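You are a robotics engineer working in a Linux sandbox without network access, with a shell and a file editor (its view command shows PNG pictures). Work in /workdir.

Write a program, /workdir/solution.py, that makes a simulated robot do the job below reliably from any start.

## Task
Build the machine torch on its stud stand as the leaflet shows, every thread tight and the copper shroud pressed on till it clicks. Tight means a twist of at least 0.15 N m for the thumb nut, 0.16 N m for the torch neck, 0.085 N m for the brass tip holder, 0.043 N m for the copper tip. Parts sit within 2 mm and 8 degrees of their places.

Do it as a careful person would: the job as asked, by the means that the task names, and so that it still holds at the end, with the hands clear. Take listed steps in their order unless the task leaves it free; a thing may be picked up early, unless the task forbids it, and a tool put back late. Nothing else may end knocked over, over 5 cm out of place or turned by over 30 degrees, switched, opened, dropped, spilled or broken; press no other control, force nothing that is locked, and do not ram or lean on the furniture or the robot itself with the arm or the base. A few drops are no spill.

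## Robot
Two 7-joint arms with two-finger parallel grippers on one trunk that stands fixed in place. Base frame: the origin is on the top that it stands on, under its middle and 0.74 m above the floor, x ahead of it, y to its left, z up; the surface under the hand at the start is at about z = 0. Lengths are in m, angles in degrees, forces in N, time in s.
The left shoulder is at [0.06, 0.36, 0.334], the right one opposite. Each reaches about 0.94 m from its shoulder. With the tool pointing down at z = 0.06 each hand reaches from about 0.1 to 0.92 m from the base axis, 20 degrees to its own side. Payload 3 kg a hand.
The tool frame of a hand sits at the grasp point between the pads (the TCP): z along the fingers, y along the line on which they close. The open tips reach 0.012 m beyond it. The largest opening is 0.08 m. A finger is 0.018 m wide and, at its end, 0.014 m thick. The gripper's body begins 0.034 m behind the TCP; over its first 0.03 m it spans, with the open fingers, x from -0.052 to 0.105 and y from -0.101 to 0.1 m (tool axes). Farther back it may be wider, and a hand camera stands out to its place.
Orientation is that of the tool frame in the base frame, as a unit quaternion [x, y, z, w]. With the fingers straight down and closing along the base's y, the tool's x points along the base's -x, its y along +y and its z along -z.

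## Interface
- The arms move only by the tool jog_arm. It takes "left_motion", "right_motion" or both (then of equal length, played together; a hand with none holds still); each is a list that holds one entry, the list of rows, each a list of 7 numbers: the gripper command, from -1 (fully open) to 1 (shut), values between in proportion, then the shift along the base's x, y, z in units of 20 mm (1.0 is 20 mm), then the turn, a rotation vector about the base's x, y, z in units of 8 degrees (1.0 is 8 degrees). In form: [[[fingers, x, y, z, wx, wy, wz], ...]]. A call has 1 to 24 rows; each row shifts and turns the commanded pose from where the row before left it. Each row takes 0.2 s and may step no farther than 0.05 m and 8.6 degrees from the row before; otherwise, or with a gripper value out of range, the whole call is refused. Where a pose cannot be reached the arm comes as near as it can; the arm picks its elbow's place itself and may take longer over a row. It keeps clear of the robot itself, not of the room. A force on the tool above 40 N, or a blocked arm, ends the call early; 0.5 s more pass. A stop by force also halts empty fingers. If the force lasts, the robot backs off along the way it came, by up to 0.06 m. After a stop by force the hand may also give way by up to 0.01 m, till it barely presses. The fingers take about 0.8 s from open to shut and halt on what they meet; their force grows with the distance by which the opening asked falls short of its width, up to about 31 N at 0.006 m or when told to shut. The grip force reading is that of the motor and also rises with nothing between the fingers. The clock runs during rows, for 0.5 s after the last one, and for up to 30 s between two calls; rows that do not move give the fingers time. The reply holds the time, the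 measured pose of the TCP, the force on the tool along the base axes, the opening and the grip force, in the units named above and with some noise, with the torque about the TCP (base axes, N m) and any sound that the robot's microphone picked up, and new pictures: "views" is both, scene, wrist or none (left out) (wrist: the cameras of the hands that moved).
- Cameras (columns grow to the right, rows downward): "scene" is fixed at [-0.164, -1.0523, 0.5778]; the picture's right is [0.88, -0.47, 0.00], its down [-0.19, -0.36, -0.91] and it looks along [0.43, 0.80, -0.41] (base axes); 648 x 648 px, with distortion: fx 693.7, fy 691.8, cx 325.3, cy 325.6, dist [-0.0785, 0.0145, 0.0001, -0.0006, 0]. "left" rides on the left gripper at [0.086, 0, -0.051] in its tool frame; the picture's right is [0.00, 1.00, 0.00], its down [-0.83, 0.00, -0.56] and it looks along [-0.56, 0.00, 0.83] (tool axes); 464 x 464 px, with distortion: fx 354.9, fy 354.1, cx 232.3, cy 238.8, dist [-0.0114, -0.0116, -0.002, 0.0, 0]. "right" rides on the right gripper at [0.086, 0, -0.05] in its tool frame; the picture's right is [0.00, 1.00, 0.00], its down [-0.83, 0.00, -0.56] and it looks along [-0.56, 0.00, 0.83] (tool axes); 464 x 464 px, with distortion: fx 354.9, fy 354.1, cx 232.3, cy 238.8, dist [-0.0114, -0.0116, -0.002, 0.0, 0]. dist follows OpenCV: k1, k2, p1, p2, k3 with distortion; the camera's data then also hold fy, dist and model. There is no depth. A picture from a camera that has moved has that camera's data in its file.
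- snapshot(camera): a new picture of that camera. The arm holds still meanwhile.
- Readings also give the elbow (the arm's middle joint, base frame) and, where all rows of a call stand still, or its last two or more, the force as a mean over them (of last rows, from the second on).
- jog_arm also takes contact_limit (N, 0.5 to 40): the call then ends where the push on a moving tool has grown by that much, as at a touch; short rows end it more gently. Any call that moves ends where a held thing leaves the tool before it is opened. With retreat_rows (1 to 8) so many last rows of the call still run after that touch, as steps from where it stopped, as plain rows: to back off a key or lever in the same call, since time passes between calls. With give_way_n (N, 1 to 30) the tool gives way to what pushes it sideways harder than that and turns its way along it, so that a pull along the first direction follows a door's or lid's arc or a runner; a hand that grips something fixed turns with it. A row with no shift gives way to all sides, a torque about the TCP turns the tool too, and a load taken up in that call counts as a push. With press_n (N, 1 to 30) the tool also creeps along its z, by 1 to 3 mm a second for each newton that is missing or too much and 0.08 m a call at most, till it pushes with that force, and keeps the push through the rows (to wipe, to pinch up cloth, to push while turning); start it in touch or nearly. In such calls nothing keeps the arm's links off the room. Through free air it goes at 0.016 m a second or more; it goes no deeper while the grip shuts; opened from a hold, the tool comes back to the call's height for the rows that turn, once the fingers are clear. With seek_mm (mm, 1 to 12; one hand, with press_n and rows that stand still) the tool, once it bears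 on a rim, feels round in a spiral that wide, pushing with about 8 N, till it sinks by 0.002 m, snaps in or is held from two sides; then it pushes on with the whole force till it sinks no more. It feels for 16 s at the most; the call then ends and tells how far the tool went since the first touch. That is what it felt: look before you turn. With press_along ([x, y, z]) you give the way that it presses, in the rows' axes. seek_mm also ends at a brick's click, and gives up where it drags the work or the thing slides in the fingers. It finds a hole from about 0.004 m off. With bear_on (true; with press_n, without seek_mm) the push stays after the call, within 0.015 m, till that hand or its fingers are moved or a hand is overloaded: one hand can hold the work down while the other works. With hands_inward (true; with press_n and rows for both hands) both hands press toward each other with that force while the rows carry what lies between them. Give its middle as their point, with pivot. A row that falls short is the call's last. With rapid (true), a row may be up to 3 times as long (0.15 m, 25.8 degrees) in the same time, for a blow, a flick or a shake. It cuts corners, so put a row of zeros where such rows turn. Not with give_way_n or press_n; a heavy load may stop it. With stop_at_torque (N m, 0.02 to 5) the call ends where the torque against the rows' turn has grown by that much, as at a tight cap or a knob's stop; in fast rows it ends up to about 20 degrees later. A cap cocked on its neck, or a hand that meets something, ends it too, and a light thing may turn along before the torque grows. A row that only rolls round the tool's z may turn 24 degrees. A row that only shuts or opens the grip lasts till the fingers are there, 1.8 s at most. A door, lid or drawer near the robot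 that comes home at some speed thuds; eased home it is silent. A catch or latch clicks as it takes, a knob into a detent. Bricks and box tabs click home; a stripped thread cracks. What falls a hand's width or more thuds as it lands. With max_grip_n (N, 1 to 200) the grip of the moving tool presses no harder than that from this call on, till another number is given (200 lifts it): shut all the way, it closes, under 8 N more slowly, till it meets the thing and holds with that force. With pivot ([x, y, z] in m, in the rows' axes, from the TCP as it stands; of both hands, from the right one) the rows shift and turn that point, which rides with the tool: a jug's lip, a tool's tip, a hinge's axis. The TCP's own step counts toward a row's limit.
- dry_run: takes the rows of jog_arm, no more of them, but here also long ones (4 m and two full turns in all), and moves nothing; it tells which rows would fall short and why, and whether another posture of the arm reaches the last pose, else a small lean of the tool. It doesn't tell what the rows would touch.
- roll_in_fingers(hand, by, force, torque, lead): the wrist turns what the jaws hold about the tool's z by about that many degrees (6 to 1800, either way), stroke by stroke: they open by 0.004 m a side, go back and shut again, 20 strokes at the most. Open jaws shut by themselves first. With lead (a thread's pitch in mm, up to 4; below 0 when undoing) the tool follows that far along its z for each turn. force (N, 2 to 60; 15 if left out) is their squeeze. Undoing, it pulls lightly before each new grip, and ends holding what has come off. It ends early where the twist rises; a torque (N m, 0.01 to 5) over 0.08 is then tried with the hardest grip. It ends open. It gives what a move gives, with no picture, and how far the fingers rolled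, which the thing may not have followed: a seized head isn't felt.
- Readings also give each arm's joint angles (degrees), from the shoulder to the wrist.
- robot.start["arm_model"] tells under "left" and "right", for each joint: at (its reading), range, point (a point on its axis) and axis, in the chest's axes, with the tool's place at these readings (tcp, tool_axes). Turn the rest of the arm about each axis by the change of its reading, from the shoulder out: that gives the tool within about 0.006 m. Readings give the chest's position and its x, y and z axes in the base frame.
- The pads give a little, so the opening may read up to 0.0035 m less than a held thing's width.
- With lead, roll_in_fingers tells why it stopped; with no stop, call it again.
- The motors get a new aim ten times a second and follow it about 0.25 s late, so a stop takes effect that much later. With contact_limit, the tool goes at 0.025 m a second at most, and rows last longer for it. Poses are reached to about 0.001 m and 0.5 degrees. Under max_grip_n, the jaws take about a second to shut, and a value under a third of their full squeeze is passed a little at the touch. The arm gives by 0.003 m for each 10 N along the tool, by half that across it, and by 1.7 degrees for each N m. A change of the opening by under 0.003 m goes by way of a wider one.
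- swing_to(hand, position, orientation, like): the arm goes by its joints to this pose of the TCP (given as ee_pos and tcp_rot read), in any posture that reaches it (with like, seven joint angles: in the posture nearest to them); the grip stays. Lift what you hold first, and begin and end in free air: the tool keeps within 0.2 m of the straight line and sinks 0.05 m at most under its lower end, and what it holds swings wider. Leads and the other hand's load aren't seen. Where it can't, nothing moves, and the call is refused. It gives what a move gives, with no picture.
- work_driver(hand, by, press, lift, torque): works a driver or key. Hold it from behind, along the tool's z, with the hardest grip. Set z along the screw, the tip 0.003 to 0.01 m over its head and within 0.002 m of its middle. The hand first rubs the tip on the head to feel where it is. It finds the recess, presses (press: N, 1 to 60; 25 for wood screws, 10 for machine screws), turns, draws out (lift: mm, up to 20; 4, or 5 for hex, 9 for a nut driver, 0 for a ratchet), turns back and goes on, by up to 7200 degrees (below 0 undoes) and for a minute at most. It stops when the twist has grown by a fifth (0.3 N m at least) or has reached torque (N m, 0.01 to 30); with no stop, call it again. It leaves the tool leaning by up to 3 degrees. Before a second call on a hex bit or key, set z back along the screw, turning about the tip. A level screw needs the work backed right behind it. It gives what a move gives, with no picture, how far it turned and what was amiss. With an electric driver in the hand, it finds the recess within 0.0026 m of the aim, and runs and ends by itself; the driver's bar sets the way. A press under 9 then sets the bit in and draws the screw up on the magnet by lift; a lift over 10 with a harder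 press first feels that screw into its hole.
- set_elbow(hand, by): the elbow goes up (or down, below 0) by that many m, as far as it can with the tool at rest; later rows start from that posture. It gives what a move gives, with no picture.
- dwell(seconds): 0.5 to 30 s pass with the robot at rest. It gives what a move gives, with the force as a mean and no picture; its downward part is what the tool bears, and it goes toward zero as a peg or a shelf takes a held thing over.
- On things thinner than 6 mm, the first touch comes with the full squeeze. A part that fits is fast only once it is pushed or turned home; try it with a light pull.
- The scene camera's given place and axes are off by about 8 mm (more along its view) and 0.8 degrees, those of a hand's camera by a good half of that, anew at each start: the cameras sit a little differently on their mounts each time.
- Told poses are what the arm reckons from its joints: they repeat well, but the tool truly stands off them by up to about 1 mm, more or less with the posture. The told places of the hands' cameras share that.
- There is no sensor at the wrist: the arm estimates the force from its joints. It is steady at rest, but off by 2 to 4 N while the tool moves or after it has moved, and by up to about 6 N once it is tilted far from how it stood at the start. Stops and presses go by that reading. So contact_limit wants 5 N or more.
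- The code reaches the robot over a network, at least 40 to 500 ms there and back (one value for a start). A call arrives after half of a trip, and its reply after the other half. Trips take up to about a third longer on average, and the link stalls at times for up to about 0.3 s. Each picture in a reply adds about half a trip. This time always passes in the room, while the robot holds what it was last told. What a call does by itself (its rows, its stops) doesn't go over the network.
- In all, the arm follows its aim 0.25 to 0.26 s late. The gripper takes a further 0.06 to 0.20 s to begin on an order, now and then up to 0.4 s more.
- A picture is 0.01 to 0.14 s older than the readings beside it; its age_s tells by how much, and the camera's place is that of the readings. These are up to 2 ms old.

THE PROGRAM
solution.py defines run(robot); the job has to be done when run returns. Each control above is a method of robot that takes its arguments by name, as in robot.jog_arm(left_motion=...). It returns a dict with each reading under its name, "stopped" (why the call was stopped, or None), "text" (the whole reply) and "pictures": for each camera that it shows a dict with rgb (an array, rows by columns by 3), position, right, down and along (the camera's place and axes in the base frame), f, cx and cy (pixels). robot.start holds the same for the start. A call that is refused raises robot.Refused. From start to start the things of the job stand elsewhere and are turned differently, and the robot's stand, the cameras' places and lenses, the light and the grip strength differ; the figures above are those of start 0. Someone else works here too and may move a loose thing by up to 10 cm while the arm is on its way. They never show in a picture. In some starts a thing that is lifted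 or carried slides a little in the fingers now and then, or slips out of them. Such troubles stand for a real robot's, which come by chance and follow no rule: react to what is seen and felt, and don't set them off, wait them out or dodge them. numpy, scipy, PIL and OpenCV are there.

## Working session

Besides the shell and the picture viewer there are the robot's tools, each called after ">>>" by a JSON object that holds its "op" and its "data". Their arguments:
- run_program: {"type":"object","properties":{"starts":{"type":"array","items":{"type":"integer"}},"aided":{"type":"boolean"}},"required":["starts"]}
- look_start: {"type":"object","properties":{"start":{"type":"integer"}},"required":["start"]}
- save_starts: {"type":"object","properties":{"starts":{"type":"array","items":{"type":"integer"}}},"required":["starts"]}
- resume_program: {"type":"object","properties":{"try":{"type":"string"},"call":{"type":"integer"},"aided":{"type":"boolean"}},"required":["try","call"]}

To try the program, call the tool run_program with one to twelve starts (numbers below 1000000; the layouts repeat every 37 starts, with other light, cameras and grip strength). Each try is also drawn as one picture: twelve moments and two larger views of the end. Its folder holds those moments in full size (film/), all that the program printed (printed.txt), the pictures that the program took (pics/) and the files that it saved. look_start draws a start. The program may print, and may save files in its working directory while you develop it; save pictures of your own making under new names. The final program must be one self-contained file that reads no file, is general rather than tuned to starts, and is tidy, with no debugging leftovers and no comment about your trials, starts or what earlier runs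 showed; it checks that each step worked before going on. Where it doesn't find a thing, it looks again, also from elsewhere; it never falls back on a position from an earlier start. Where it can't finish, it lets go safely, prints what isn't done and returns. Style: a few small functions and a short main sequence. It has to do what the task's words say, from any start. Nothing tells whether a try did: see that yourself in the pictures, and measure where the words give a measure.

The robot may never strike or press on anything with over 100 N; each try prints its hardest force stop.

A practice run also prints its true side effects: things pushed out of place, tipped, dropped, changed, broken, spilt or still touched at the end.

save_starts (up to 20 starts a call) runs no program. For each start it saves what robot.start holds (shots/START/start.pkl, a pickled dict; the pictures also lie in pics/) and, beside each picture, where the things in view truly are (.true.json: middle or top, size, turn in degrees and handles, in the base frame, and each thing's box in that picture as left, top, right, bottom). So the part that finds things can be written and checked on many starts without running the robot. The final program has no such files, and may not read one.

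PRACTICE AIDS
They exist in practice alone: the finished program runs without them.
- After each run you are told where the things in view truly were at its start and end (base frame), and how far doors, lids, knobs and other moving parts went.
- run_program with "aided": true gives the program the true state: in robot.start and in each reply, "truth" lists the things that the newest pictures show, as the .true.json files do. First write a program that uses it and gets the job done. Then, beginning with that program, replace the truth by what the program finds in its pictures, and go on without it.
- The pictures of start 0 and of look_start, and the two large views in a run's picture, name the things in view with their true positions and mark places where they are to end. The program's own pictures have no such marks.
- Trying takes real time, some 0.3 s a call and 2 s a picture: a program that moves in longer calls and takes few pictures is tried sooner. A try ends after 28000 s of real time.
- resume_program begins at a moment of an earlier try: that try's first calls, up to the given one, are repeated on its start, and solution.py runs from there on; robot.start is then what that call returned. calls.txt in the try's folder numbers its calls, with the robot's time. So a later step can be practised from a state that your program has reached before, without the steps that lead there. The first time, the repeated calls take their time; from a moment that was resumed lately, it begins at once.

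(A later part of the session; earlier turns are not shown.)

```bash
cd /workdir; cat src/c_vision.py
```

```text
# ------------------------------------------------------------------ pictures

EDGE = 0.018   # the change of tone over a pixel that counts as half an edge
DETAIL = 1.5e-4
BLUR = 0.4 * MM
QUARTER = np.array([[0, 1], [-1, 0]], np.float32)


def sample(image, xy, how=cv2.INTER_LINEAR, border=cv2.BORDER_REPLICATE):
    """The image's values at the points (any leading shape)."""
    flat = np.asarray(xy, np.float32).reshape(-1, 2)
    places = np.resize(flat, (math.ceil(max(len(flat), 1) / 200), 200, 2))
    values = cv2.remap(image, places, None, how, borderMode=border)
    return values.reshape(-1, *image.shape[2:])[:len(flat)].reshape(*xy.shape[:-1], *image.shape[2:])


def pixels(image, xy):
    return sample(image, xy, cv2.INTER_NEAREST, cv2.BORDER_CONSTANT)


def hidden(P, eye, things):
    """Which of the points lie behind the things."""
    way, covered = unit(eye - P), np.zeros(len(P), bool)
    for thing in things:
        ahead = np.maximum(((thing.middle - P) * way).sum(1), 0)
        size = thing.shape.size
        if (np.linalg.norm(P + ahead[:, None] * way - thing.middle, axis=1) < size).any():
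            ahead = np.maximum(ahead - size, 1.5 * MM)
            for _ in range(10):
                distance = thing.distance(P + ahead[:, None] * way)
                covered |= distance < -0.2 * MM
                ahead += np.maximum(distance + 0.5 * MM, 1.5 * MM)
    return covered


class View:
    """A picture of a hand's camera, with the camera's corrected pose."""

    def __init__(self, picture, arm):
        self.arm, self.rgb = arm, picture["rgb"]
        self.told = frame(picture["position"], picture["along"], picture["right"])
        self.T = self.told @ arm.mount
        self.focal, self.centre = (picture["f"], picture["fy"]), (picture["cx"], picture["cy"])
        self.dist = [float(k) for k in picture["dist"]]
        self.size = self.rgb.shape[0]
        self.carried = arm.carried
        self.robot = np.full(self.rgb.shape[:2], 9999, np.uint16)   # how many mm away the robot's own body is

    @property
    def eye(self):
        return self.T[:3, 3]

    @cached_property
    def tones(self):
        """Lightness, red against green, and yellow against blue."""
        rgb = cv2.GaussianBlur(self.rgb.astype(np.float32) / np.float32(self.arm.white), (0, 0), 0.7)
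        r, g, b = cv2.split(np.sqrt(rgb + np.float32(0.05)))
        return cv2.merge([(r + g + b) / 3, 1.2 * (r - g), 1.2 * ((r + g) / 2 - b)])

    @cached_property
    def colours(self):
        """For each pixel, the bits of the colours that it may be."""
        light, a, b = cv2.split(cv2.GaussianBlur(self.tones, (0, 0), 0.7))
        image = cv2.merge([np.degrees(np.arctan2(b, a)), np.hypot(a, b) / light, light])
        bits = sum(cv2.inRange(image, *(tuple(map(float, end)) for end in COLOURS[name])) & BIT[name] for name in COLOURS)
        return np.where(self.robot < 9999, bits & (255 - GREYS), bits)

    @cached_property
    def detail(self):
        """From 0 to 1, how much the lightness changes in every direction near each pixel."""
        least = cv2.cornerMinEigenVal(self.tones[..., 0], 9, 3)
        return least / (least + np.float32(DETAIL))

    def unexplained(self, things):
        """The colours that are left when those of the known things are taken out."""
        bits = self.colours.copy()
        for thing in things:
            for solid in thing.shape.solids:
                xy = self.project(apply(thing.T, solid.corners)).round().astype(np.int32)
                low, high = np.clip([xy.min(0) - 3, xy.max(0) + 4], 0, self.size)
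                if (high > low).all():
                    hull, part = cv2.convexHull(xy - low), bits[low[1]:high[1], low[0]:high[0]]
                    gone = 255 if thing.kind == "leaflet" else KIN.get(solid.colour, GREYS)
                    mask = cv2.fillConvexPoly(np.zeros_like(part), hull, gone)
                    part &= ~cv2.polylines(mask, [hull], True, gone | GREYS, 4)
        return bits

    def project(self, P):
        T = inv(self.T).astype(P.dtype)
        x, y, z = np.moveaxis(P @ T[:3, :3].T + T[:3, 3], -1, 0)
        x, y = (np.clip(v / np.maximum(z, 1e-3), -1.3, 1.3) for v in (x, y))
        k1, k2, p1, p2, _ = self.dist
        rr = x * x + y * y
        stretch = 1 + rr * (k1 + rr * k2) + 2 * (p2 * x + p1 * y)
        return np.stack([(x * stretch + rr * p2) * self.focal[0] + self.centre[0],
                         (y * stretch + rr * p1) * self.focal[1] + self.centre[1]], -1)

    def rays(self, xy):
        """The rays through the pixels, in the camera's frame."""
        K = np.array([[self.focal[0], 0, self.centre[0]], [0, self.focal[1], self.centre[1]], [0, 0, 1]])
        flat = cv2.undistortPoints(np.asarray(xy, float).reshape(-1, 1, 2), K, np.array(self.dist))[:, 0]
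        return np.column_stack([flat, np.ones(len(flat))])

    def depth(self, P):
        return np.maximum((P - self.eye) @ self.T[:3, 2], 0.01)

    def shows(self, P, xy=None):
        """Which of the points are in the picture and not behind the robot."""
        xy = self.project(P) if xy is None else xy
        inside = np.abs(xy - self.size / 2) < self.size / 2 - 4
        return inside[..., 0] & inside[..., 1] & (pixels(self.robot, xy) * MM > self.depth(P))

    def outline(self, thing, others=()):
        """The thing's edge points in sight (in the room, in the picture), their normals, and its faces in sight."""
        edges, tangents, skin, colours = thing.shape.seen_from(apply(inv(thing.T), self.eye))
        P = apply(thing.T, np.vstack([edges, skin]))
        xy = self.project(P)
        covers = [*others, *(load for load in self.carried if load.kind != thing.kind)]
        shown = self.shows(P, xy) & ~hidden(P, self.eye, covers)
        a, b = np.flatnonzero(shown[:len(edges)]), shown[len(edges):]
        along = unit(self.project(P[a] + 1e-4 * tangents[a] @ thing.T[:3, :3].T) - xy[a])
        return P[a], xy[a], along @ QUARTER, xy[len(edges):][b], colours[b], shown.mean()

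    def find_edges(self, xy, normals, width):
        """For each point, the offset along its normal to the likeliest edge, and how clear that edge is (0 to 1)."""
        offsets = np.arange(-width - 1, width + 1.01, 0.5)
        line = xy[:, None] + offsets[:, None] * normals[:, None]
        profile = sum(sample(self.tones, line + k * (normals @ QUARTER)[:, None]) for k in (-1, 0, 1)) / 3
        slope = np.linalg.norm(profile[:, 2:] - profile[:, :-2], axis=2)
        left, middle, right = slope[:, :-2], slope[:, 1:-1], slope[:, 2:]
        offsets = offsets[2:-2]
        merit = np.sqrt(middle) * (middle >= left) * (middle >= right) * np.exp(-0.7 * (offsets / width) ** 2)
        best = np.arange(len(xy)), merit.argmax(1)
        l, m, r = left[best], middle[best], right[best]
        between = np.clip(0.25 * (l - r) / np.minimum(l - 2 * m + r, -1e-9), -0.3, 0.3)
        return offsets[best[1]] + between, (merit[best] > 0) * m * m / (m * m + EDGE * EDGE)


# ------------------------------------------------------------------ finding things in pictures

FREE = (20, 20, 20, 20, 20, 20)        # how far a guess may be off: mm along x, y, z and degrees about them
LEVEL = (20, 20, 0.3, 0.001, 0.001, 20)
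LIKELY, SURE = 0.22, 0.3               # the least ratings of a thing that is taken to be there, from afar and close by


def leeway(thing, spread, about=None):
    """A matrix whose columns are the shifts and turns that the spread allows, along and about the axes of a pose."""
    about = pose(thing.middle) if about is None else about
    columns = np.kron(np.eye(2), about[:3, :3])
    columns[:3, 3:] = np.cross(about[:3, :3].T, thing.middle - about[:3, 3]).T
    return columns * np.array(spread) * np.repeat([MM, np.pi / 180], 3)


def fit(thing, views, spread=FREE, others=(), about=None, first=None):
    """The thing moved so that its edges lie on those in the views, beginning with its middle at first."""
    columns, centre, size = leeway(thing, spread, about), pose(thing.shape.middle), thing.shape.size
    prior, start = inv(columns).T @ inv(columns), thing.T @ centre
    T = start if first is None else first
    for width in (14, 9, 6, 6, 4, 3, 2, 2, 1.5)[0 if size > 0.09 else 2 if size > 0.04 else 4:]:
        H, g = prior, prior @ np.r_[start[:3, 3] - T[:3, 3], np.radians(turn_of(start[:3, :3] @ T[:3, :3].T))]
        for view in views:
            P, xy, normals = view.outline(Thing(thing.kind, T @ inv(centre)), others)[:3]
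            if len(P) < 5:
                continue
            offsets, clear = view.find_edges(xy, normals, width)
            push = np.column_stack([((view.project(P + 1e-4 * e) - xy) * normals).sum(1) * 1e4 for e in np.eye(3)])
            swell = (push * (P - T[:3, 3])).sum(1) * BLUR / size   # an outline may seem a little too large or too small
            J = np.column_stack([push, np.cross(P - T[:3, 3], push), offsets, swell])
            sums = J.T @ (J * (clear / (1 + (offsets / (0.35 * width)) ** 2))[:, None])
            sums -= np.outer(sums[7], sums[7]) / (sums[7, 7] + 1)
            H, g = H + sums[:6, :6], g + sums[:6, 6]
        T = nudged(T, np.linalg.solve(H, g))
    return Thing(thing.kind, T @ inv(centre))


def rate(thing, views, others=()):
    """How well the views bear the thing out, from 0 to 1, by its edges and its colours."""
    sums, weight = np.zeros(3), 0
    for view in views:
        _, xy, normals, faces, bits, share = view.outline(thing, others)
        if len(xy) > 4 and len(faces) > 2:
            offsets, clear = view.find_edges(xy, normals, 2)
            halo = view.project(apply(thing.T, thing.shape.halo(apply(inv(thing.T), view.eye))))
            left = view.unexplained(others)
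            colour = 0.35 * (pixels(view.colours, faces) & bits > 0) + 0.65 * (pixels(left, faces) & bits > 0)
            sums += share * np.array([np.mean(clear * np.exp(-(offsets / 1.2) ** 2)), colour.mean(),
                                      np.mean(pixels(left, halo) & thing.shape.hues > 0)])
            weight += share
    return merit(*sums / max(weight, 0.01)) * min(1, weight / np.clip(0.6 * len(views), 0.6, 1.4))


def clash(thing, others):
    """Which share of the thing would lie in the table or in another thing."""
    inside = apply(thing.T, thing.shape.skin - 2.5 * MM * thing.shape.normals)
    return max(np.mean(distances < 0) for distances in [inside[:, 2]] + [other.distance(inside, 0.01) for other in others])


def merit(edge, colour, spill):
    return edge * np.minimum(1, colour / 0.8) ** 0.7 * (1 - spill) ** 1.5


def glance(shape, T, sights, blur):
    """A quick, rough rating of many poses of the shape's middle."""
    sums = weight = 0
    for view, colours in sights:
        toward = np.einsum("nij,ni->nj", T[:, :3, :3], view.eye - T[:, :3, 3])
        used, index = np.unique((toward @ OUTLOOKS.T).argmax(1), return_inverse=True)
        points, bits = (np.array(part)[index] for part in zip(*map(shape.outlook, used)))
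        P = apply(T.astype(np.float32), points)
        xy = view.project(P)
        shown = view.shows(P[:, :48], xy[:, :48])
        along = xy[:, 48:96] - xy[:, :48]
        width = max(1.2, float(blur * view.focal[0] / view.depth(T[0, :3, 3])))
        normals = along @ QUARTER * (width / (np.hypot(along[..., :1], along[..., 1:]) + 1e-6))
        step = sample(view.tones, xy[:, :48] + normals) - sample(view.tones, xy[:, :48] - normals)
        step = np.einsum("nij,nij->ni", step, step)
        seen = pixels(colours, xy[:, 96:])
        sums = sums + np.array([(shown * step / (step + (EDGE * (1.5 + 0.5 * width)) ** 2)).mean(1),
                                (seen[:, :32] & bits > 0).mean(1), (seen[:, 32:] & shape.hues > 0).mean(1)])
        weight = weight + shown.mean(1)
    return merit(*np.minimum(1, sums / np.maximum(weight, min(len(sights), 1.6))))


def track(thing, views, spread, others, about=None):
    """The thing found again, and rated, where it may have moved by about the spread."""
    rng, best = np.random.default_rng(0), thing.T @ pose(thing.shape.middle)
    sights = [(view, view.unexplained(others)) for view in views]
    for scale in (1.5, 0.6, 0.25):
        steps = scale * rng.normal(0, 1, (200, 6)) @ leeway(thing, spread, about).T * (np.arange(200) > 0)[:, None]
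        T = pose(best[:3, 3] + steps[:, :3], Rotation.from_rotvec(steps[:, 3:]).as_matrix() @ best[:3, :3])
        best = T[glance(thing.shape, T, sights, 0.3 * scale * max(spread[:3]) * MM).argmax()]
    options = [fit(thing, views, spread, others, about, first) for first in (None, best)]
    for option in options:
        option.score = rate(option, views, others)
    return options[int(options[1].score > 1.1 * options[0].score)]


def spots(shape, sights, places):
    """Of the places, those where two or more views show a patch of the shape's colours, the best first."""
    bits = np.bitwise_or.reduce(shape.colours[shape.colours != BIT["white"]])
    small_and_grey = not shape.hues and shape.round
    total, count = np.zeros((2, len(places)))
    for view, colours in sights:
        xy = view.project(places)
        shown = view.shows(places, xy)
        if shown.any():
            mask = (colours & GREYS > 0) * view.detail if small_and_grey else (colours & bits > 0).astype(np.float32)
            size = 1 + round(0.8 * shape.width * view.focal[0] / np.median(view.depth(places[shown])))
            patch = cv2.blur(mask, (size, size)) - 0.8 * cv2.blur(mask, (4 * size, 4 * size))
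            total[shown] += np.sqrt(sample(patch, xy[shown]).clip(0))
            count += shown
    evidence = (total / (count + 0.2)) ** 2 * (count > 1)
    least = max(0.03, 0.2 * evidence.max(initial=0))
    while evidence.max(initial=0) > least:
        spot = places[evidence.argmax()]
        evidence[np.linalg.norm((places - spot) * [1, 1, 0.4], axis=1) < max(min(1.7 * shape.radius, 0.06), 0.7 * shape.height)] = 0
        yield spot


def lowering(shape, spot, things):
    """A function that lowers poses of the shape's middle onto the table or the level things near the spot."""
    cells = (np.arange(100) - 50) * 2 * MM
    floor, heights = grid(spot[1] + cells, spot[0] + cells, [0])[:, [1, 0, 2]], np.zeros(100 * 100, np.float32)
    for thing in things:
        if thing.axis[2] > 0.99 and thing.distance(spot[None], 0.1)[0] < 0.08:
            local = apply(inv(thing.T), floor) * [1, 1, 0]
            for solid in thing.shape.solids:
                over = solid.distance(local + (solid.z0 + solid.z1) / 2 * UP) < -1.5 * MM
                heights[over] = np.maximum(heights[over], thing.T[2, 3] + solid.z1)
    feet = (shape.edges[::1 + len(shape.edges) // 60] - shape.middle) * [1, 1, shape.height / np.ptp(shape.edges[:, 2])]

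    def lower(T):
        P = apply(T, feet)
        under = pixels(heights.reshape(100, 100), (P[..., :2] - spot[:2]) / (2 * MM) + 50)
        return shifted(T, (under - P[..., 2]).max(1)[:, None] * UP)
    return lower


def attitudes(kind):
    """The ways in which a thing of that kind may rest, and which of them are level."""
    if kind in FIXTURES:
        tilts = [(0, 0, yaw) for yaw in range(0, 360, 12)]
    elif kind in PLATES:
        tilts = [(tilt, way, yaw) for tilt, way in ((0, 0), (20, 0), (20, 90), (20, 180), (20, 270)) for yaw in range(0, 180, 15)]
    else:
        ends = (0,) if kind in TWO_ENDED else (0, 180)
        tilts = [(end, 0, yaw) for end in ends for yaw in range(0, 60, 60 if SHAPES[kind].round else 20)]
        tilts += [(tilt, 90, yaw) for tilt in (90, 72, 108)[:3 if kind in LONG_PARTS else 1] for yaw in range(0, 180 * len(ends), 15)]
        tilts += [(abs(end - tilt), 0, yaw + tilt) for end in ends for tilt in (30, 60) for yaw in range(0, 360, 60)]
    tilt, way, yaw = np.array(tilts, float).T
    return turn(UP, yaw + way) @ turn(Y, tilt) @ turn(UP, -way), tilt % 90 == 0


def climb(kind, spot, sights, others):
    """The few likeliest resting poses of the middle near the spot: the best of a grid, bettered by ever smaller steps."""
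    shape, rng = SHAPES[kind], np.random.default_rng(0)
    lower = lowering(shape, spot, [] if kind in FIXTURES else others)
    R, level = attitudes(kind)
    shift = 0.11 * shape.width
    offsets = grid(np.arange(-2, 3), np.arange(-2, 3), [0]) * 1.4 * shift + np.linspace(-0.4, 0.4, 25)[rng.permutation(25), None] * (
        R[:, None, :, 2] * max(0, shape.height - shape.width) + R[:, None, :, 0] * (2 * shape.radius - shape.width) * (kind in PLATES))
    T = pose(spot + offsets, R[:, None])
    for keep in (20, 16, 12, 9, 7, 5, 4, 4):
        T = lower(T.reshape(-1, 4, 4)).reshape(T.shape)
        ratings = glance(shape, T.reshape(-1, 4, 4), sights, 0.6 * shift).reshape(T.shape[:2])
        order = np.argsort(-ratings.max(1) * np.where(level, 1, 0.9))[:keep]
        best, level = T[order, ratings.argmax(1)[order]], level[order]
        steps = rng.normal(0, 1, (len(best), 16, 6)) * shift * np.repeat([1, 1.5 / shape.size], 3) * (np.arange(16) > 0)[:, None]
        steps[level, :, 3:5] = 0
        R = Rotation.from_rotvec(steps[..., 3:].reshape(-1, 3)).as_matrix().reshape(-1, 16, 3, 3)
        T = pose(best[:, None, :3, 3] + steps[..., :3], R @ best[:, None, :3, :3])
        shift = max(0.66 * shift, 0.3 * MM)
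    return best


def levelled(thing):
    """The thing turned about its middle till it stands or lies level."""
    tilt, middle = angle(thing.axis, UP), pose(thing.shape.middle)
    slant = unit(np.cross(UP, thing.axis)) * math.radians(90 * round(tilt / 90) - tilt)
    return Thing(thing.kind, nudged(thing.T @ middle, np.r_[0, 0, 0, slant]) @ inv(middle))


def refit(thing, views, others):
    """The thing fitted to the views and rated: level, unless it clearly fits better at a slant."""
    options = []
    if angle(thing.axis, levelled(thing).axis) < 15:
        options.append((fit(levelled(thing), views, LEVEL), 1.4 if thing.kind in FIXTURES else 1))
    if thing.kind not in FIXTURES:
        options.append((fit(thing, views), 0.9))
    for option, odds in options:
        option.score = rate(option, views, others) * odds * max(0, 1 - 4 * clash(option, others))
    return max((option for option, _ in options), key=lambda option: option.score)


def settle_on(kind, middles, views, others):
    """The best thing that comes of these poses of its middle, or of turning the best of them about."""
    shape = SHAPES[kind]
    distinct = [T for i, T in enumerate(middles) if not any(
        np.linalg.norm(T[:3, 3] - U[:3, 3]) < 2 * MM and angle(T[:3, 2], U[:3, 2]) < 10
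        and (shape.round or angle(T[:3, 0], U[:3, 0]) < 5) for U in middles[:i])]
    things = [refit(Thing(kind, T @ pose(-shape.middle)), views, others) for T in distinct[:3]]
    flips = [turn(UP, a) for a in (90, 180, 270)] if kind in FIXTURES else [turn(X, 180)] * (kind not in PLATES + TWO_ENDED)
    for _ in range(2 if kind in FIXTURES else 1):
        best = max(things, key=lambda thing: thing.score)
        things += [refit(Thing(kind, best.T @ pose(shape.middle, R) @ pose(-shape.middle)), views, others) for R in flips]
    return max(things, key=lambda thing: thing.score)


def nearest_views(views, point):
    return sorted((view for view in views if view.shows(point[None])[0]), key=lambda view: np.linalg.norm(view.eye - point))[:4]


def candidates(kind, views, known, tries):
    """Things of that kind that the views may show besides the known ones."""
    shape, sights = SHAPES[kind], {view: view.unexplained(known) for view in views}
    step = max(3 * MM, shape.width / 8)
    heights = [0.01] if kind in FIXTURES else np.arange(0.006, max(shape.height / 2, shape.width / 2) + 0.02, 0.01)
    eyes = np.array([view.eye for view in views])
    places = grid(np.arange(0.06, 0.62, step), np.arange(eyes[:, 1].min() - 0.2, eyes[:, 1].max() + 0.2, step), heights)
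    places = places.astype(np.float32)
    for spot, _ in zip(spots(shape, sights.items(), places), range(tries)):
        close = nearest_views(views, spot)
        near = [thing for thing in known if thing.distance(spot[None], 0.2)[0] < 0.1 + shape.radius]
        yield settle_on(kind, climb(kind, spot, [(view, sights[view]) for view in close], near), close, near)


def lacking(kind, known):
    return COUNTS.get(kind, 1) - sum(thing.kind == kind for thing in known)


def take_stock(views, known, mistaken=()):
    """Adds to the known things those missing ones that the views show. Where kinds compete, the best fit wins."""
    def worth(thing):
        return thing.score / (1 + any(m.kind == thing.kind and apart(m.T, thing.T)[0] < 0.015 for m in mistaken))

    for group in (FIXTURES, FIXTURES, PLATES, LONG_PARTS, SMALL_PARTS, PARTS):
        found = [thing for kind in group if lacking(kind, known)
                 for thing in candidates(kind, views, known, lacking(kind, known) + 2 + 2 * (not SHAPES[kind].hues))]
        while found := [thing for thing in found if lacking(thing.kind, known) and worth(thing) > LIKELY]:
            known.append(max(found, key=worth))
            found.remove(known[-1])
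            for i, thing in enumerate(found):
                if known[-1].distance(thing.middle[None], 0.2)[0] < thing.shape.size + 0.02:
                    found[i] = refit(thing, nearest_views(views, thing.middle), known)
```

```bash
cd /workdir; cat src/d_arm.py
```

```text
# ------------------------------------------------------------------ arms

def balls(xs, ys, zs, r):
    return [(x * MM, y * MM, z * MM, r * MM) for x in xs for y in ys for z in zs]


HAND_BALLS = np.array(
    balls((-9, 9), range(-88, 89, 16), (-46,), 13) + balls((0,), range(-80, 81, 20), (-62, -82), 23)
    + balls((-41,), (-12, 0, 12), (-44, -56), 13) + balls((92,), (0,), (-56,), 24) + balls((55,), (0,), (-74,), 14)
    + balls((0,), (0,), (-130, -165, -200, -240), 47) + balls((0,), (60,), (-123,), 30))
FINGER_BALLS = np.array(
    balls((-6, 0, 6), (3, 7, 11), (9,), 3) + balls((-8, 0, 8), (0.5,), (11.5,), 0.5) + balls((-5, 5), (4, 10), (3, -4), 4.3)
    + balls((-4, 4), (12,), (-13,), 6.5) + balls((-4, 4), (16,), (-21,), 6.5) + balls((-4, 4), (20,), (-29,), 6.5))
POST_BALLS = np.array(balls((0,), (0,), (20, 60), 50) + balls((50,), (0,), (80,), 35)
                      + balls((-10,), (0,), range(100, 900, 40), 32))
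LINK_RADII = np.array([90, 98, 74, 74, 62, 62, 62, 60, 60, 60, 60, 60, 58, 58, 58, 40, 40, 40, 53, 56]) * MM
GUARD = 0.014   # the robot lets its parts come no nearer to each other
TRUNK_LINKS, WRIST_LINKS = 10, 15   # balls before the first never meet the table; the hand may meet them
ELBOWS = np.array([[-0.7 * bend, 15, bend, 120, 0, 50, 0] for bend in (0, -35, 35, -75, 75)]
                  + [[side * 10, 25, side * 10, 150, side * 145, -10, 0] for side in (-1, 1)])   # wrist turned over


def gripper_balls(gap):
    finger = FINGER_BALLS + [0, gap / 2, 0, 0]
    return np.vstack([finger, finger * [1, -1, 1, 1], HAND_BALLS])


def ball_gap(a, ra, b, rb):
    """The least gap between two sets of balls, for each posture of a batch."""
    square = (a * a).sum(-1)[..., :, None] + (b * b).sum(-1)[..., None, :] - 2 * a @ np.swapaxes(b, -1, -2)
    return (np.sqrt(np.maximum(square, 0)) - ra[:, None] - rb).min(axis=(-1, -2))


class Chain:
    """The kinematics of one arm, for batches of postures (joint angles in degrees)."""

    def __init__(self, model, chest):
        self.zero = np.array(model["at"])
        self.low, self.high = np.array(model["range"]).T
        self.points = apply(chest, model["point"])
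        self.axes = unit(np.array(model["axis"]) @ chest[:3, :3].T)
        x, _, z = np.array(model["tool_axes"])
        self.tool = chest @ frame(model["tcp"], z, x)
        self.clockwise = np.sign(self.axes[6] @ self.tool[:3, 2])   # the way in which the last joint does up a thread

    def forward(self, Q):
        """Tool poses, joint points and joint axes."""
        turns = np.radians(np.atleast_2d(Q) - self.zero)[:, :, None, None]
        T = np.tile(np.eye(4), (len(turns), 1, 1))
        points, axes = [], []
        for i, (point, axis) in enumerate(zip(self.points, self.axes)):
            points.append(T[:, :3, :3] @ point + T[:, :3, 3])
            axes.append(T[:, :3, :3] @ axis)
            K = np.zeros((4, 4))
            K[:3, :3], K[:3, 3] = np.cross(np.eye(3), axis), np.cross(point, axis)
            T = T @ (np.eye(4) + np.sin(turns[:, i]) * K + (1 - np.cos(turns[:, i])) * (K @ K))
        return T @ self.tool, np.stack(points, 1), np.stack(axes, 1)

    def solve(self, goals, Q, rounds=4, free=False):
        """Postures near Q that reach the goals, and which of them do. If free, the last joint may wrap round."""
        Q = np.array(Q, float)
        for i in range(rounds + 1):
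            T, points, axes = self.forward(Q)
            twist = Rotation.from_matrix(goals[:, :3, :3] @ np.swapaxes(T[:, :3, :3], 1, 2)).as_rotvec()
            error = np.hstack([goals[:, :3, 3] - T[:, :3, 3], 0.3 * twist])
            if i == rounds:
                break
            J = np.concatenate([np.cross(axes, T[:, None, :3, 3] - points), 0.3 * axes], axis=2)
            eased = J * np.array([1, 1, 0.05 if free else 1, 1, 1, 1, 1])[:, None]
            square = np.swapaxes(J, 1, 2) @ eased + 1e-4 * np.eye(6)
            step = np.degrees(eased @ np.linalg.solve(square, error[..., None]))[..., 0]
            Q += step * np.minimum(1, 35 / np.maximum(np.abs(step).max(1, keepdims=True), 1e-9))
            Q[:, :6] = np.clip(Q[:, :6], self.low[:6] + 2, self.high[:6] - 2)
        if free:
            middle = (self.low[6] + self.high[6]) / 2
            Q[:, 6] = (Q[:, 6] - middle + 180) % 360 - 180 + middle
        return Q, (np.linalg.norm(error, axis=1) < 0.4 * MM) & (self.slack(Q) > 1.5)

    def slack(self, Q):
        return np.minimum(Q - self.low, self.high - Q).min(-1)

    def wound(self, Q):
        """How far the last joint has gone clockwise from its stop."""
        return (Q[..., 6] - (self.low[6] if self.clockwise > 0 else self.high[6])) * self.clockwise

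    def postures(self, goals, seeds=ELBOWS):
        """Postures for each goal, one from each seed that leads there: (index of the goal, posture)."""
        index = np.repeat(np.arange(len(goals)), len(seeds))
        wrist = goals[index, :3, 3] - 0.2 * goals[index, :3, 2] - self.points[1]
        Q = np.tile(seeds, (len(goals), 1))
        Q[:, 0] += np.degrees(np.arctan2(wrist[:, 1], wrist[:, 0])) * self.axes[0, 2]
        T = self.forward(Q)[0]
        x = np.einsum("nij,ni->nj", T[:, :3, :3], goals[index, :3, 0])
        Q[:, 6] += np.degrees(np.arctan2(x[:, 1], x[:, 0])) * self.clockwise
        Q, good = self.solve(goals[index], Q, rounds=18, free=True)
        return index[good], Q[good]

    def links(self, Q):
        """Tool poses and the middles of the balls that stand for the links, from the foot to the wrist."""
        T, P, A = self.forward(Q)
        shoulder, upper, elbow, wrist = P[:, 1], P[:, 2], P[:, 3], P[:, 5]
        fore = wrist + ((elbow - wrist) * A[:, 4]).sum(1, keepdims=True) * A[:, 4]
        foot = shoulder * [1, 1, 0]
        middles = [foot + [0, 0, 0.05], foot + [-0.08, 0, 0.05], foot + 0.14 * UP, foot + 0.21 * UP]
        middles += [shoulder + s * A[:, 1] for s in (-0.07, 0, 0.07)]
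        middles += [shoulder + t * (upper - shoulder) for t in (0.35, 0.55, 0.75)]
        middles += [elbow + s * A[:, 3] for s in (-0.055, 0.055)]
        middles += [fore + t * (wrist - fore) for t in (0.15, 0.3, 0.43)]
        middles += [fore + t * (wrist - fore) + 0.075 * A[:, 5] for t in (0.55, 0.7, 0.85)]
        middles += [wrist + s * A[:, 5] for s in (0.08, 0.02)]
        return T, np.stack(middles, 1)


class Arm:
    """One arm: its readings, what it holds, how near it comes to things, and its moves."""

    def __init__(self, cell, side):
        self.cell, self.side = cell, side
        start = cell.readings
        self.chain = Chain(start["arm_model"][side], pose(start["chest position"], np.array(start["chest axes"]).T))
        self.foot = self.chain.points[1] * [1, 1, 0]
        self.aim, self.opening = self.T, self.gap   # what the arm and the fingers were last told
        self.load = None        # the held thing, with its pose in the tool frame
        self.mount = np.eye(4)  # the camera's true pose in the frame of its told one
        self.white = None       # the table's colour, as the camera sees it

    def reading(self, name):
        return np.array(self.cell.readings[f"{self.side}_{name}"])

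    @property
    def q(self):
        return self.reading("joint angles")

    @property
    def T(self):
        return pose(self.reading("ee_pos"), Rotation.from_quat(self.reading("tcp_rot")).as_matrix())

    @property
    def gap(self):
        return float(self.reading("finger_gap"))

    @property
    def carried(self):
        """A list of the held thing, as it is in the room."""
        return [] if self.load is None else [Thing(self.load.kind, self.T @ self.load.T)]

    @property
    def other(self):
        return next(arm for arm in self.cell.arms if arm is not self)

    def body(self, Q, gap, tool=None):
        """Middles and radii of the balls of the links and the gripper."""
        T, links = self.chain.links(Q)
        T = T if tool is None else tool[None]
        hand = gripper_balls(gap)
        middles = hand[:, :3] @ np.swapaxes(T[:, :3, :3], 1, 2) + T[:, None, :3, 3]
        return np.concatenate([links, middles], axis=1), np.r_[LINK_RADII, hand[:, 3]]

    def robot_gap(self, Q, opening=None, other_q=None):
        """The gap to the robot's own body, for each posture."""
        P, r = self.body(Q, self.opening if opening is None else opening)
        big = r > 0.012
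        big[len(LINK_RADII):len(LINK_RADII) + 2 * len(FINGER_BALLS):6] = True
        P, r = P[:, big], r[big]
        theirs, their_r = self.other.body(self.other.q if other_q is None else other_q, self.other.opening)
        fixed, fixed_r = np.vstack([theirs[0, big], POST_BALLS[:, :3]]), np.r_[their_r[big], POST_BALLS[:, 3]]
        own = ball_gap(P[:, :TRUNK_LINKS - 1], r[:TRUNK_LINKS - 1], P[:, WRIST_LINKS + 1:], r[WRIST_LINKS + 1:])
        return np.minimum(own, ball_gap(P[:, 7:], r[7:], fixed, fixed_r))

    def room_gap(self, Q):
        """The gap of the arm and its load to the table and the things on it, for each posture."""
        P, r = self.body(Q, self.opening)
        gap = (self.cell.distance(P[:, TRUNK_LINKS:], (), 0.1) - r[TRUNK_LINKS:]).min(1)
        if self.load is not None:
            corners = apply(self.chain.forward(Q)[0] @ self.load.T, self.load.shape.corners)
            gap = np.minimum(gap, self.cell.distance(corners).min(1))
        return gap

    # -- moves

    def rows(self, goal, speed=1.0):
        shift, twist = goal[:3, 3] - self.aim[:3, 3], turn_of(goal[:3, :3] @ self.aim[:3, :3].T)
        n = max(1, math.ceil(max(np.linalg.norm(shift) / 0.03, np.linalg.norm(twist) / 8) / speed))
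        return [[1 - self.opening / 0.04, *(shift / n / 0.02).tolist(), *(twist / n / 8).tolist()]] * n

    def jog(self, rows, **options):
        for i in range(0, len(rows), 24):
            reply = self.cell.call("jog_arm", **{self.side + "_motion": [rows[i:i + 24]]}, **options)
            step = np.sum(rows[i:i + 24], axis=0)[1:] * np.repeat([0.02, math.radians(8)], 3)
            if "row's line" in str(reply["stopped"]):
                self.aim = shifted(self.aim, unit(step[:3]) * (unit(step[:3]) @ (self.T - self.aim)[:3, 3]))
            elif reply["stopped"] or "press_n" in options or "out of reach" in reply["text"]:
                self.aim = self.T
            else:
                self.aim = nudged(self.aim, step)
            self.check_load(reply)
            if reply["stopped"]:
                break
        return reply

    def check_load(self, reply):
        """After a stop or a change of the opening, feels whether the load is still between the fingers."""
        if self.load is not None and (reply["stopped"] or self.gap < self.load.shape.width - 4 * MM):
            self.cell.call("jog_arm", **{self.side + "_motion": [[[1, 0, 0, 0, 0, 0, 0]]]})
            if self.gap < 3 * MM:
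                kind, self.load, self.cell.last_seen = self.load.kind, None, self.T[:3, 3] * [1, 1, 0]
                raise Mishap(f"the {kind} slipped out of the fingers")

    def slide(self, goal, speed=1.0, **options):
        """Goes straight to the goal."""
        return self.jog(self.rows(goal, speed), **options)

    def back_off(self, by, speed=1.0):
        self.slide(self.aim @ pose([0, 0, -by]), speed)

    def set_fingers(self, opening, **options):
        self.opening = float(np.clip(opening, 0, 0.08))
        return self.jog([[1 - self.opening / 0.04, 0, 0, 0, 0, 0, 0]], **options)

    def follow(self, Q, goals, steps=5):
        """The postures in which the arm gets from Q straight to the goals, and which of them it reaches."""
        T = self.chain.forward(Q)[0]
        twist = Rotation.from_matrix(goals[:, :3, :3] @ np.swapaxes(T[:, :3, :3], 1, 2)).as_rotvec()
        good, trail = np.ones(len(T), bool), []
        for t in np.linspace(0, 1, steps + 1)[1:]:
            between = T + t * (goals - T)
            between[:, :3, :3] = Rotation.from_rotvec(t * twist).as_matrix() @ T[:, :3, :3]
            Q, reached = self.chain.solve(between, np.atleast_2d(Q), rounds=3)
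            good &= reached
            trail.append(Q)
        return np.stack(trail, 1), good

    def ways_in(self, goals, starts, opening):
        """Postures at the starts from which the arm goes straight to the goals: (index of the goal, posture, cost)."""
        index, Q = self.chain.postures(goals)
        if not len(Q):
            return index, Q, np.zeros(0)
        trail, good = self.follow(Q, starts[index], 3)
        first, resting = trail[:, -1], self.other.rest(goals[0, :3, 3])
        links = self.chain.links(Q)[1][:, TRUNK_LINKS:]
        room = (self.cell.distance(links, (), 0.1) - LINK_RADII[TRUNK_LINKS:]).min(1)
        near = np.minimum(self.robot_gap(Q, opening, resting), self.robot_gap(first, opening, resting))
        cost = self.effort(first) + np.maximum(0, 12 - self.chain.slack(Q)) / 6 + np.maximum(0, 0.03 - near) * 150
        good &= (room > 0.008) & (near > GUARD) & (self.chain.slack(Q) > 3)
        return index[good], first[good], cost[good]

    def margin(self, Q, other_q=None):
        """By how much the postures keep clearer than a free move needs."""
        return np.minimum(self.room_gap(Q) - 0.026, self.robot_gap(Q, None, other_q) - 0.02)

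    def leg_is_clear(self, a, b):
        Q = np.linspace(a, b, 3 + int(np.abs(b - a).max() / 2.5))
        T = self.chain.forward(Q)[0]
        z, margin = T[:, 2, 3], self.margin(Q)
        from_end = [np.linalg.norm(T[:, :3, 3] - T[i, :3, 3], axis=1) for i in (0, -1)]
        need = np.minimum(0, np.minimum(margin[0] + 0.2 * from_end[0], margin[-1] + 0.2 * from_end[1]) - 0.002)
        return (margin >= need).all() and z.min() > min(z[0], z[-1]) - 0.04

    def stations(self, q):
        """Postures above q, by way of which the arm may leave or reach it."""
        T = self.chain.forward(q)[0][0]
        toward = unit((self.foot + [0.35, 0, 0] - T[:3, 3]) * [1, 1, 0])
        goals = np.array([shifted(T, h * (UP + k * toward)) for h in (0.04, 0.08, 0.14, 0.22, 0.32) for k in (0, 0.6)])
        trail, good = self.follow(np.tile(q, (len(goals), 1)), goals)
        return [s for s in trail[good, -1] if self.margin(s)[0] > 0 and self.leg_is_clear(q, s)]

    def route(self, goal):
        """Postures that lead to the goal by clear legs, or None."""
        q = self.q
        if self.leg_is_clear(q, goal):
            return [goal]
        starts, ends = [q] + self.stations(q), [goal] + self.stations(goal)
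        pairs = sorted(((i, j) for i in range(len(starts)) for j in range(len(ends))), key=lambda ij: max(ij) + sum(ij))
        for i, j in pairs[1:40]:
            if self.leg_is_clear(starts[i], ends[j]):
                return [starts[i]] * (i > 0) + [ends[j]] * (j > 0) + [goal]
        middle = (starts[-1] + ends[-1]) / 2 + [0, -15, 0, -15, 0, 15, 0]
        vias = middle + np.random.default_rng(0).normal(0, 25, (80, 7))
        for via in vias[(self.chain.slack(vias) > 5) & (self.margin(vias) > 0)]:
            if self.leg_is_clear(starts[-1], via) and self.leg_is_clear(via, ends[-1]):
                return starts[1:][-1:] + [via] + ends[1:][-1:] + [goal]
        return None

    def swing(self, end):
        """Goes by its joints straight to the posture, in a few legs. Tells whether nothing stopped it."""
        q = self.q
        legs = math.ceil(np.abs((end - q) / [50, 50, 50, 50, 70, 70, 150]).max())
        for stop in np.linspace(q, end, legs + 1)[1:]:
            T = self.chain.forward(stop)[0][0]
            reply = self.cell.call("swing_to", hand=self.side, position=T[:3, 3].tolist(), like=stop.tolist(),
                                   orientation=Rotation.from_matrix(T[:3, :3]).as_quat().tolist())
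            self.aim = self.T if reply["stopped"] else T
            self.check_load(reply)
            if reply["stopped"]:
                return False
        return True

    def travel(self, goal):
        """Swings to the posture by a clear way, from higher up if the robot refuses. Tells whether it got there."""
        for _ in range(2):
            route = self.route(goal)
            try:
                return route is not None and all(self.swing(end) for end in route)
            except self.cell.robot.Refused:
                above = [T for T in self.chain.forward([self.q] + self.stations(self.q))[0] if T[2, 3] < self.T[2, 3] + 0.15]
                self.slide(above[-1])
        return False

    def effort(self, Q):
        """What speaks against each posture: a long way, a joint near its end, the elbow aside, the wrist turned over."""
        way = np.abs((Q - self.q) * [1, 1, 1, 1, 0.6, 0.6, 0.35]).max(1)
        return way / 100 + np.maximum(0, 12 - self.chain.slack(Q)) / 12 + np.abs(Q[:, 2]) / 80 + (np.abs(Q[:, 4]) / 130) ** 2

    def go_to_any(self, goals, costs=None):
        """Travels to the easiest of the goals that is clear. Gives its index, or None."""
        goals = np.array(goals)
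        index, Q = self.chain.postures(goals)
        trail, near = self.follow(np.tile(self.q, (len(goals), 1)), goals)
        index, Q = np.r_[index, np.flatnonzero(near)], np.vstack([Q, trail[near, -1]])
        if not len(Q):
            return None
        cost = self.effort(Q) + (0 if costs is None else np.asarray(costs)[index])
        cost[self.margin(Q) < -0.008] = np.inf
        for k in np.argsort(cost)[:5]:
            if np.isfinite(cost[k]) and self.travel(Q[k]):
                return index[k]
        return None

    def unease(self, point):
        """How badly the arm is placed for work at the point."""
        reach = np.linalg.norm((point - self.foot)[:2])
        return max(0.36 - reach, 1.5 * (reach - 0.55), 0) + 0.08 * (self.bearing < self.other.bearing)

    @property
    def bearing(self):
        """The way in which the arm points: 0 is straight ahead, below 0 is outward."""
        return self.q[0] + self.q[2]

    def rest(self, point):
        """A posture that is out of the way while the other arm works at the point."""
        toward = math.degrees(math.atan2(point[1] - self.foot[1], point[0] - self.foot[0])) * self.chain.axes[0, 2]
        return np.array([np.clip(toward - 110, -150, -50), 10, 0, 120, 0, 50, -45])

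    def make_room(self, point):
        rest = self.rest(point)
        if np.abs(self.q - rest)[[1, 3, 5]].max() > 12 or self.bearing > rest[0] + 12:
            if not self.travel(np.r_[rest[:6], self.q[6]]) and not self.travel(rest):
                raise Mishap(f"the {self.side} arm finds no way to its resting place")


class Cell:
    """The robot and what is known of the things around it."""

    def __init__(self, robot):
        self.robot, self.readings = robot, dict(robot.start)
        self.things = []        # all that is known to stand on the table
        self.built = []         # of these, the stand and the parts that are in their places
        self.in_work = None     # the part that is on its place but not yet checked or tight
        self.mistaken = []      # what a closer look did not bear out
        self.last_seen = None   # the place where a part went missing
        self.sounds, self.mishaps = [], 0
        self.arms = [Arm(self, "left"), Arm(self, "right")]

    def call(self, name, **arguments):
        reply = getattr(self.robot, name)(**arguments)
        self.readings.update(reply)
        self.sounds.append(str(reply.get("heard", "")))
        return reply

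    @property
    def loose(self):
        return [thing for thing in self.things if thing.kind in PARTS and thing not in self.built]

    def whim(self, count):
        """Random costs that grow with the mishaps of the present step, so that a new try goes another way."""
        return np.random.default_rng(self.mishaps).random(count) * min(self.mishaps, 3)

    def around(self, thing):
        """The other things that are near enough to hide it."""
        return [other for other in self.things
                if other is not thing and other.distance(thing.middle[None], 0.3)[0] < 0.1 + thing.shape.size]

    def hand_gap(self, tools, gap, skip=(), within=0.012):
        """How near a gripper with that opening comes to the table and the things, at each of the tool poses."""
        hand = gripper_balls(gap)
        P = hand[:, :3] @ np.swapaxes(tools[:, :3, :3], 1, 2) + tools[:, None, :3, 3]
        small = hand[:, 3] < 0.01
        return np.minimum(within, np.minimum(
            (self.distance(P[:, small], skip, within + 0.007) - hand[small, 3]).min(1),
            (self.distance(P[:, ~small], skip, within + 0.05) - hand[~small, 3]).min(1) - 0.002))

    def distance(self, P, skip=(), within=0.05):
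        """How far the points are from the table, the wall behind it and the things."""
        low, high = P.reshape(-1, 3).min(0) - within, P.reshape(-1, 3).max(0) + within
        gaps = [thing.distance(P, within) for thing in self.things
                if thing not in skip and (thing.box[0] < high).all() and (thing.box[1] > low).all()]
        return np.min(gaps + [P[..., 2], 0.74 - P[..., 0]], axis=0)
```

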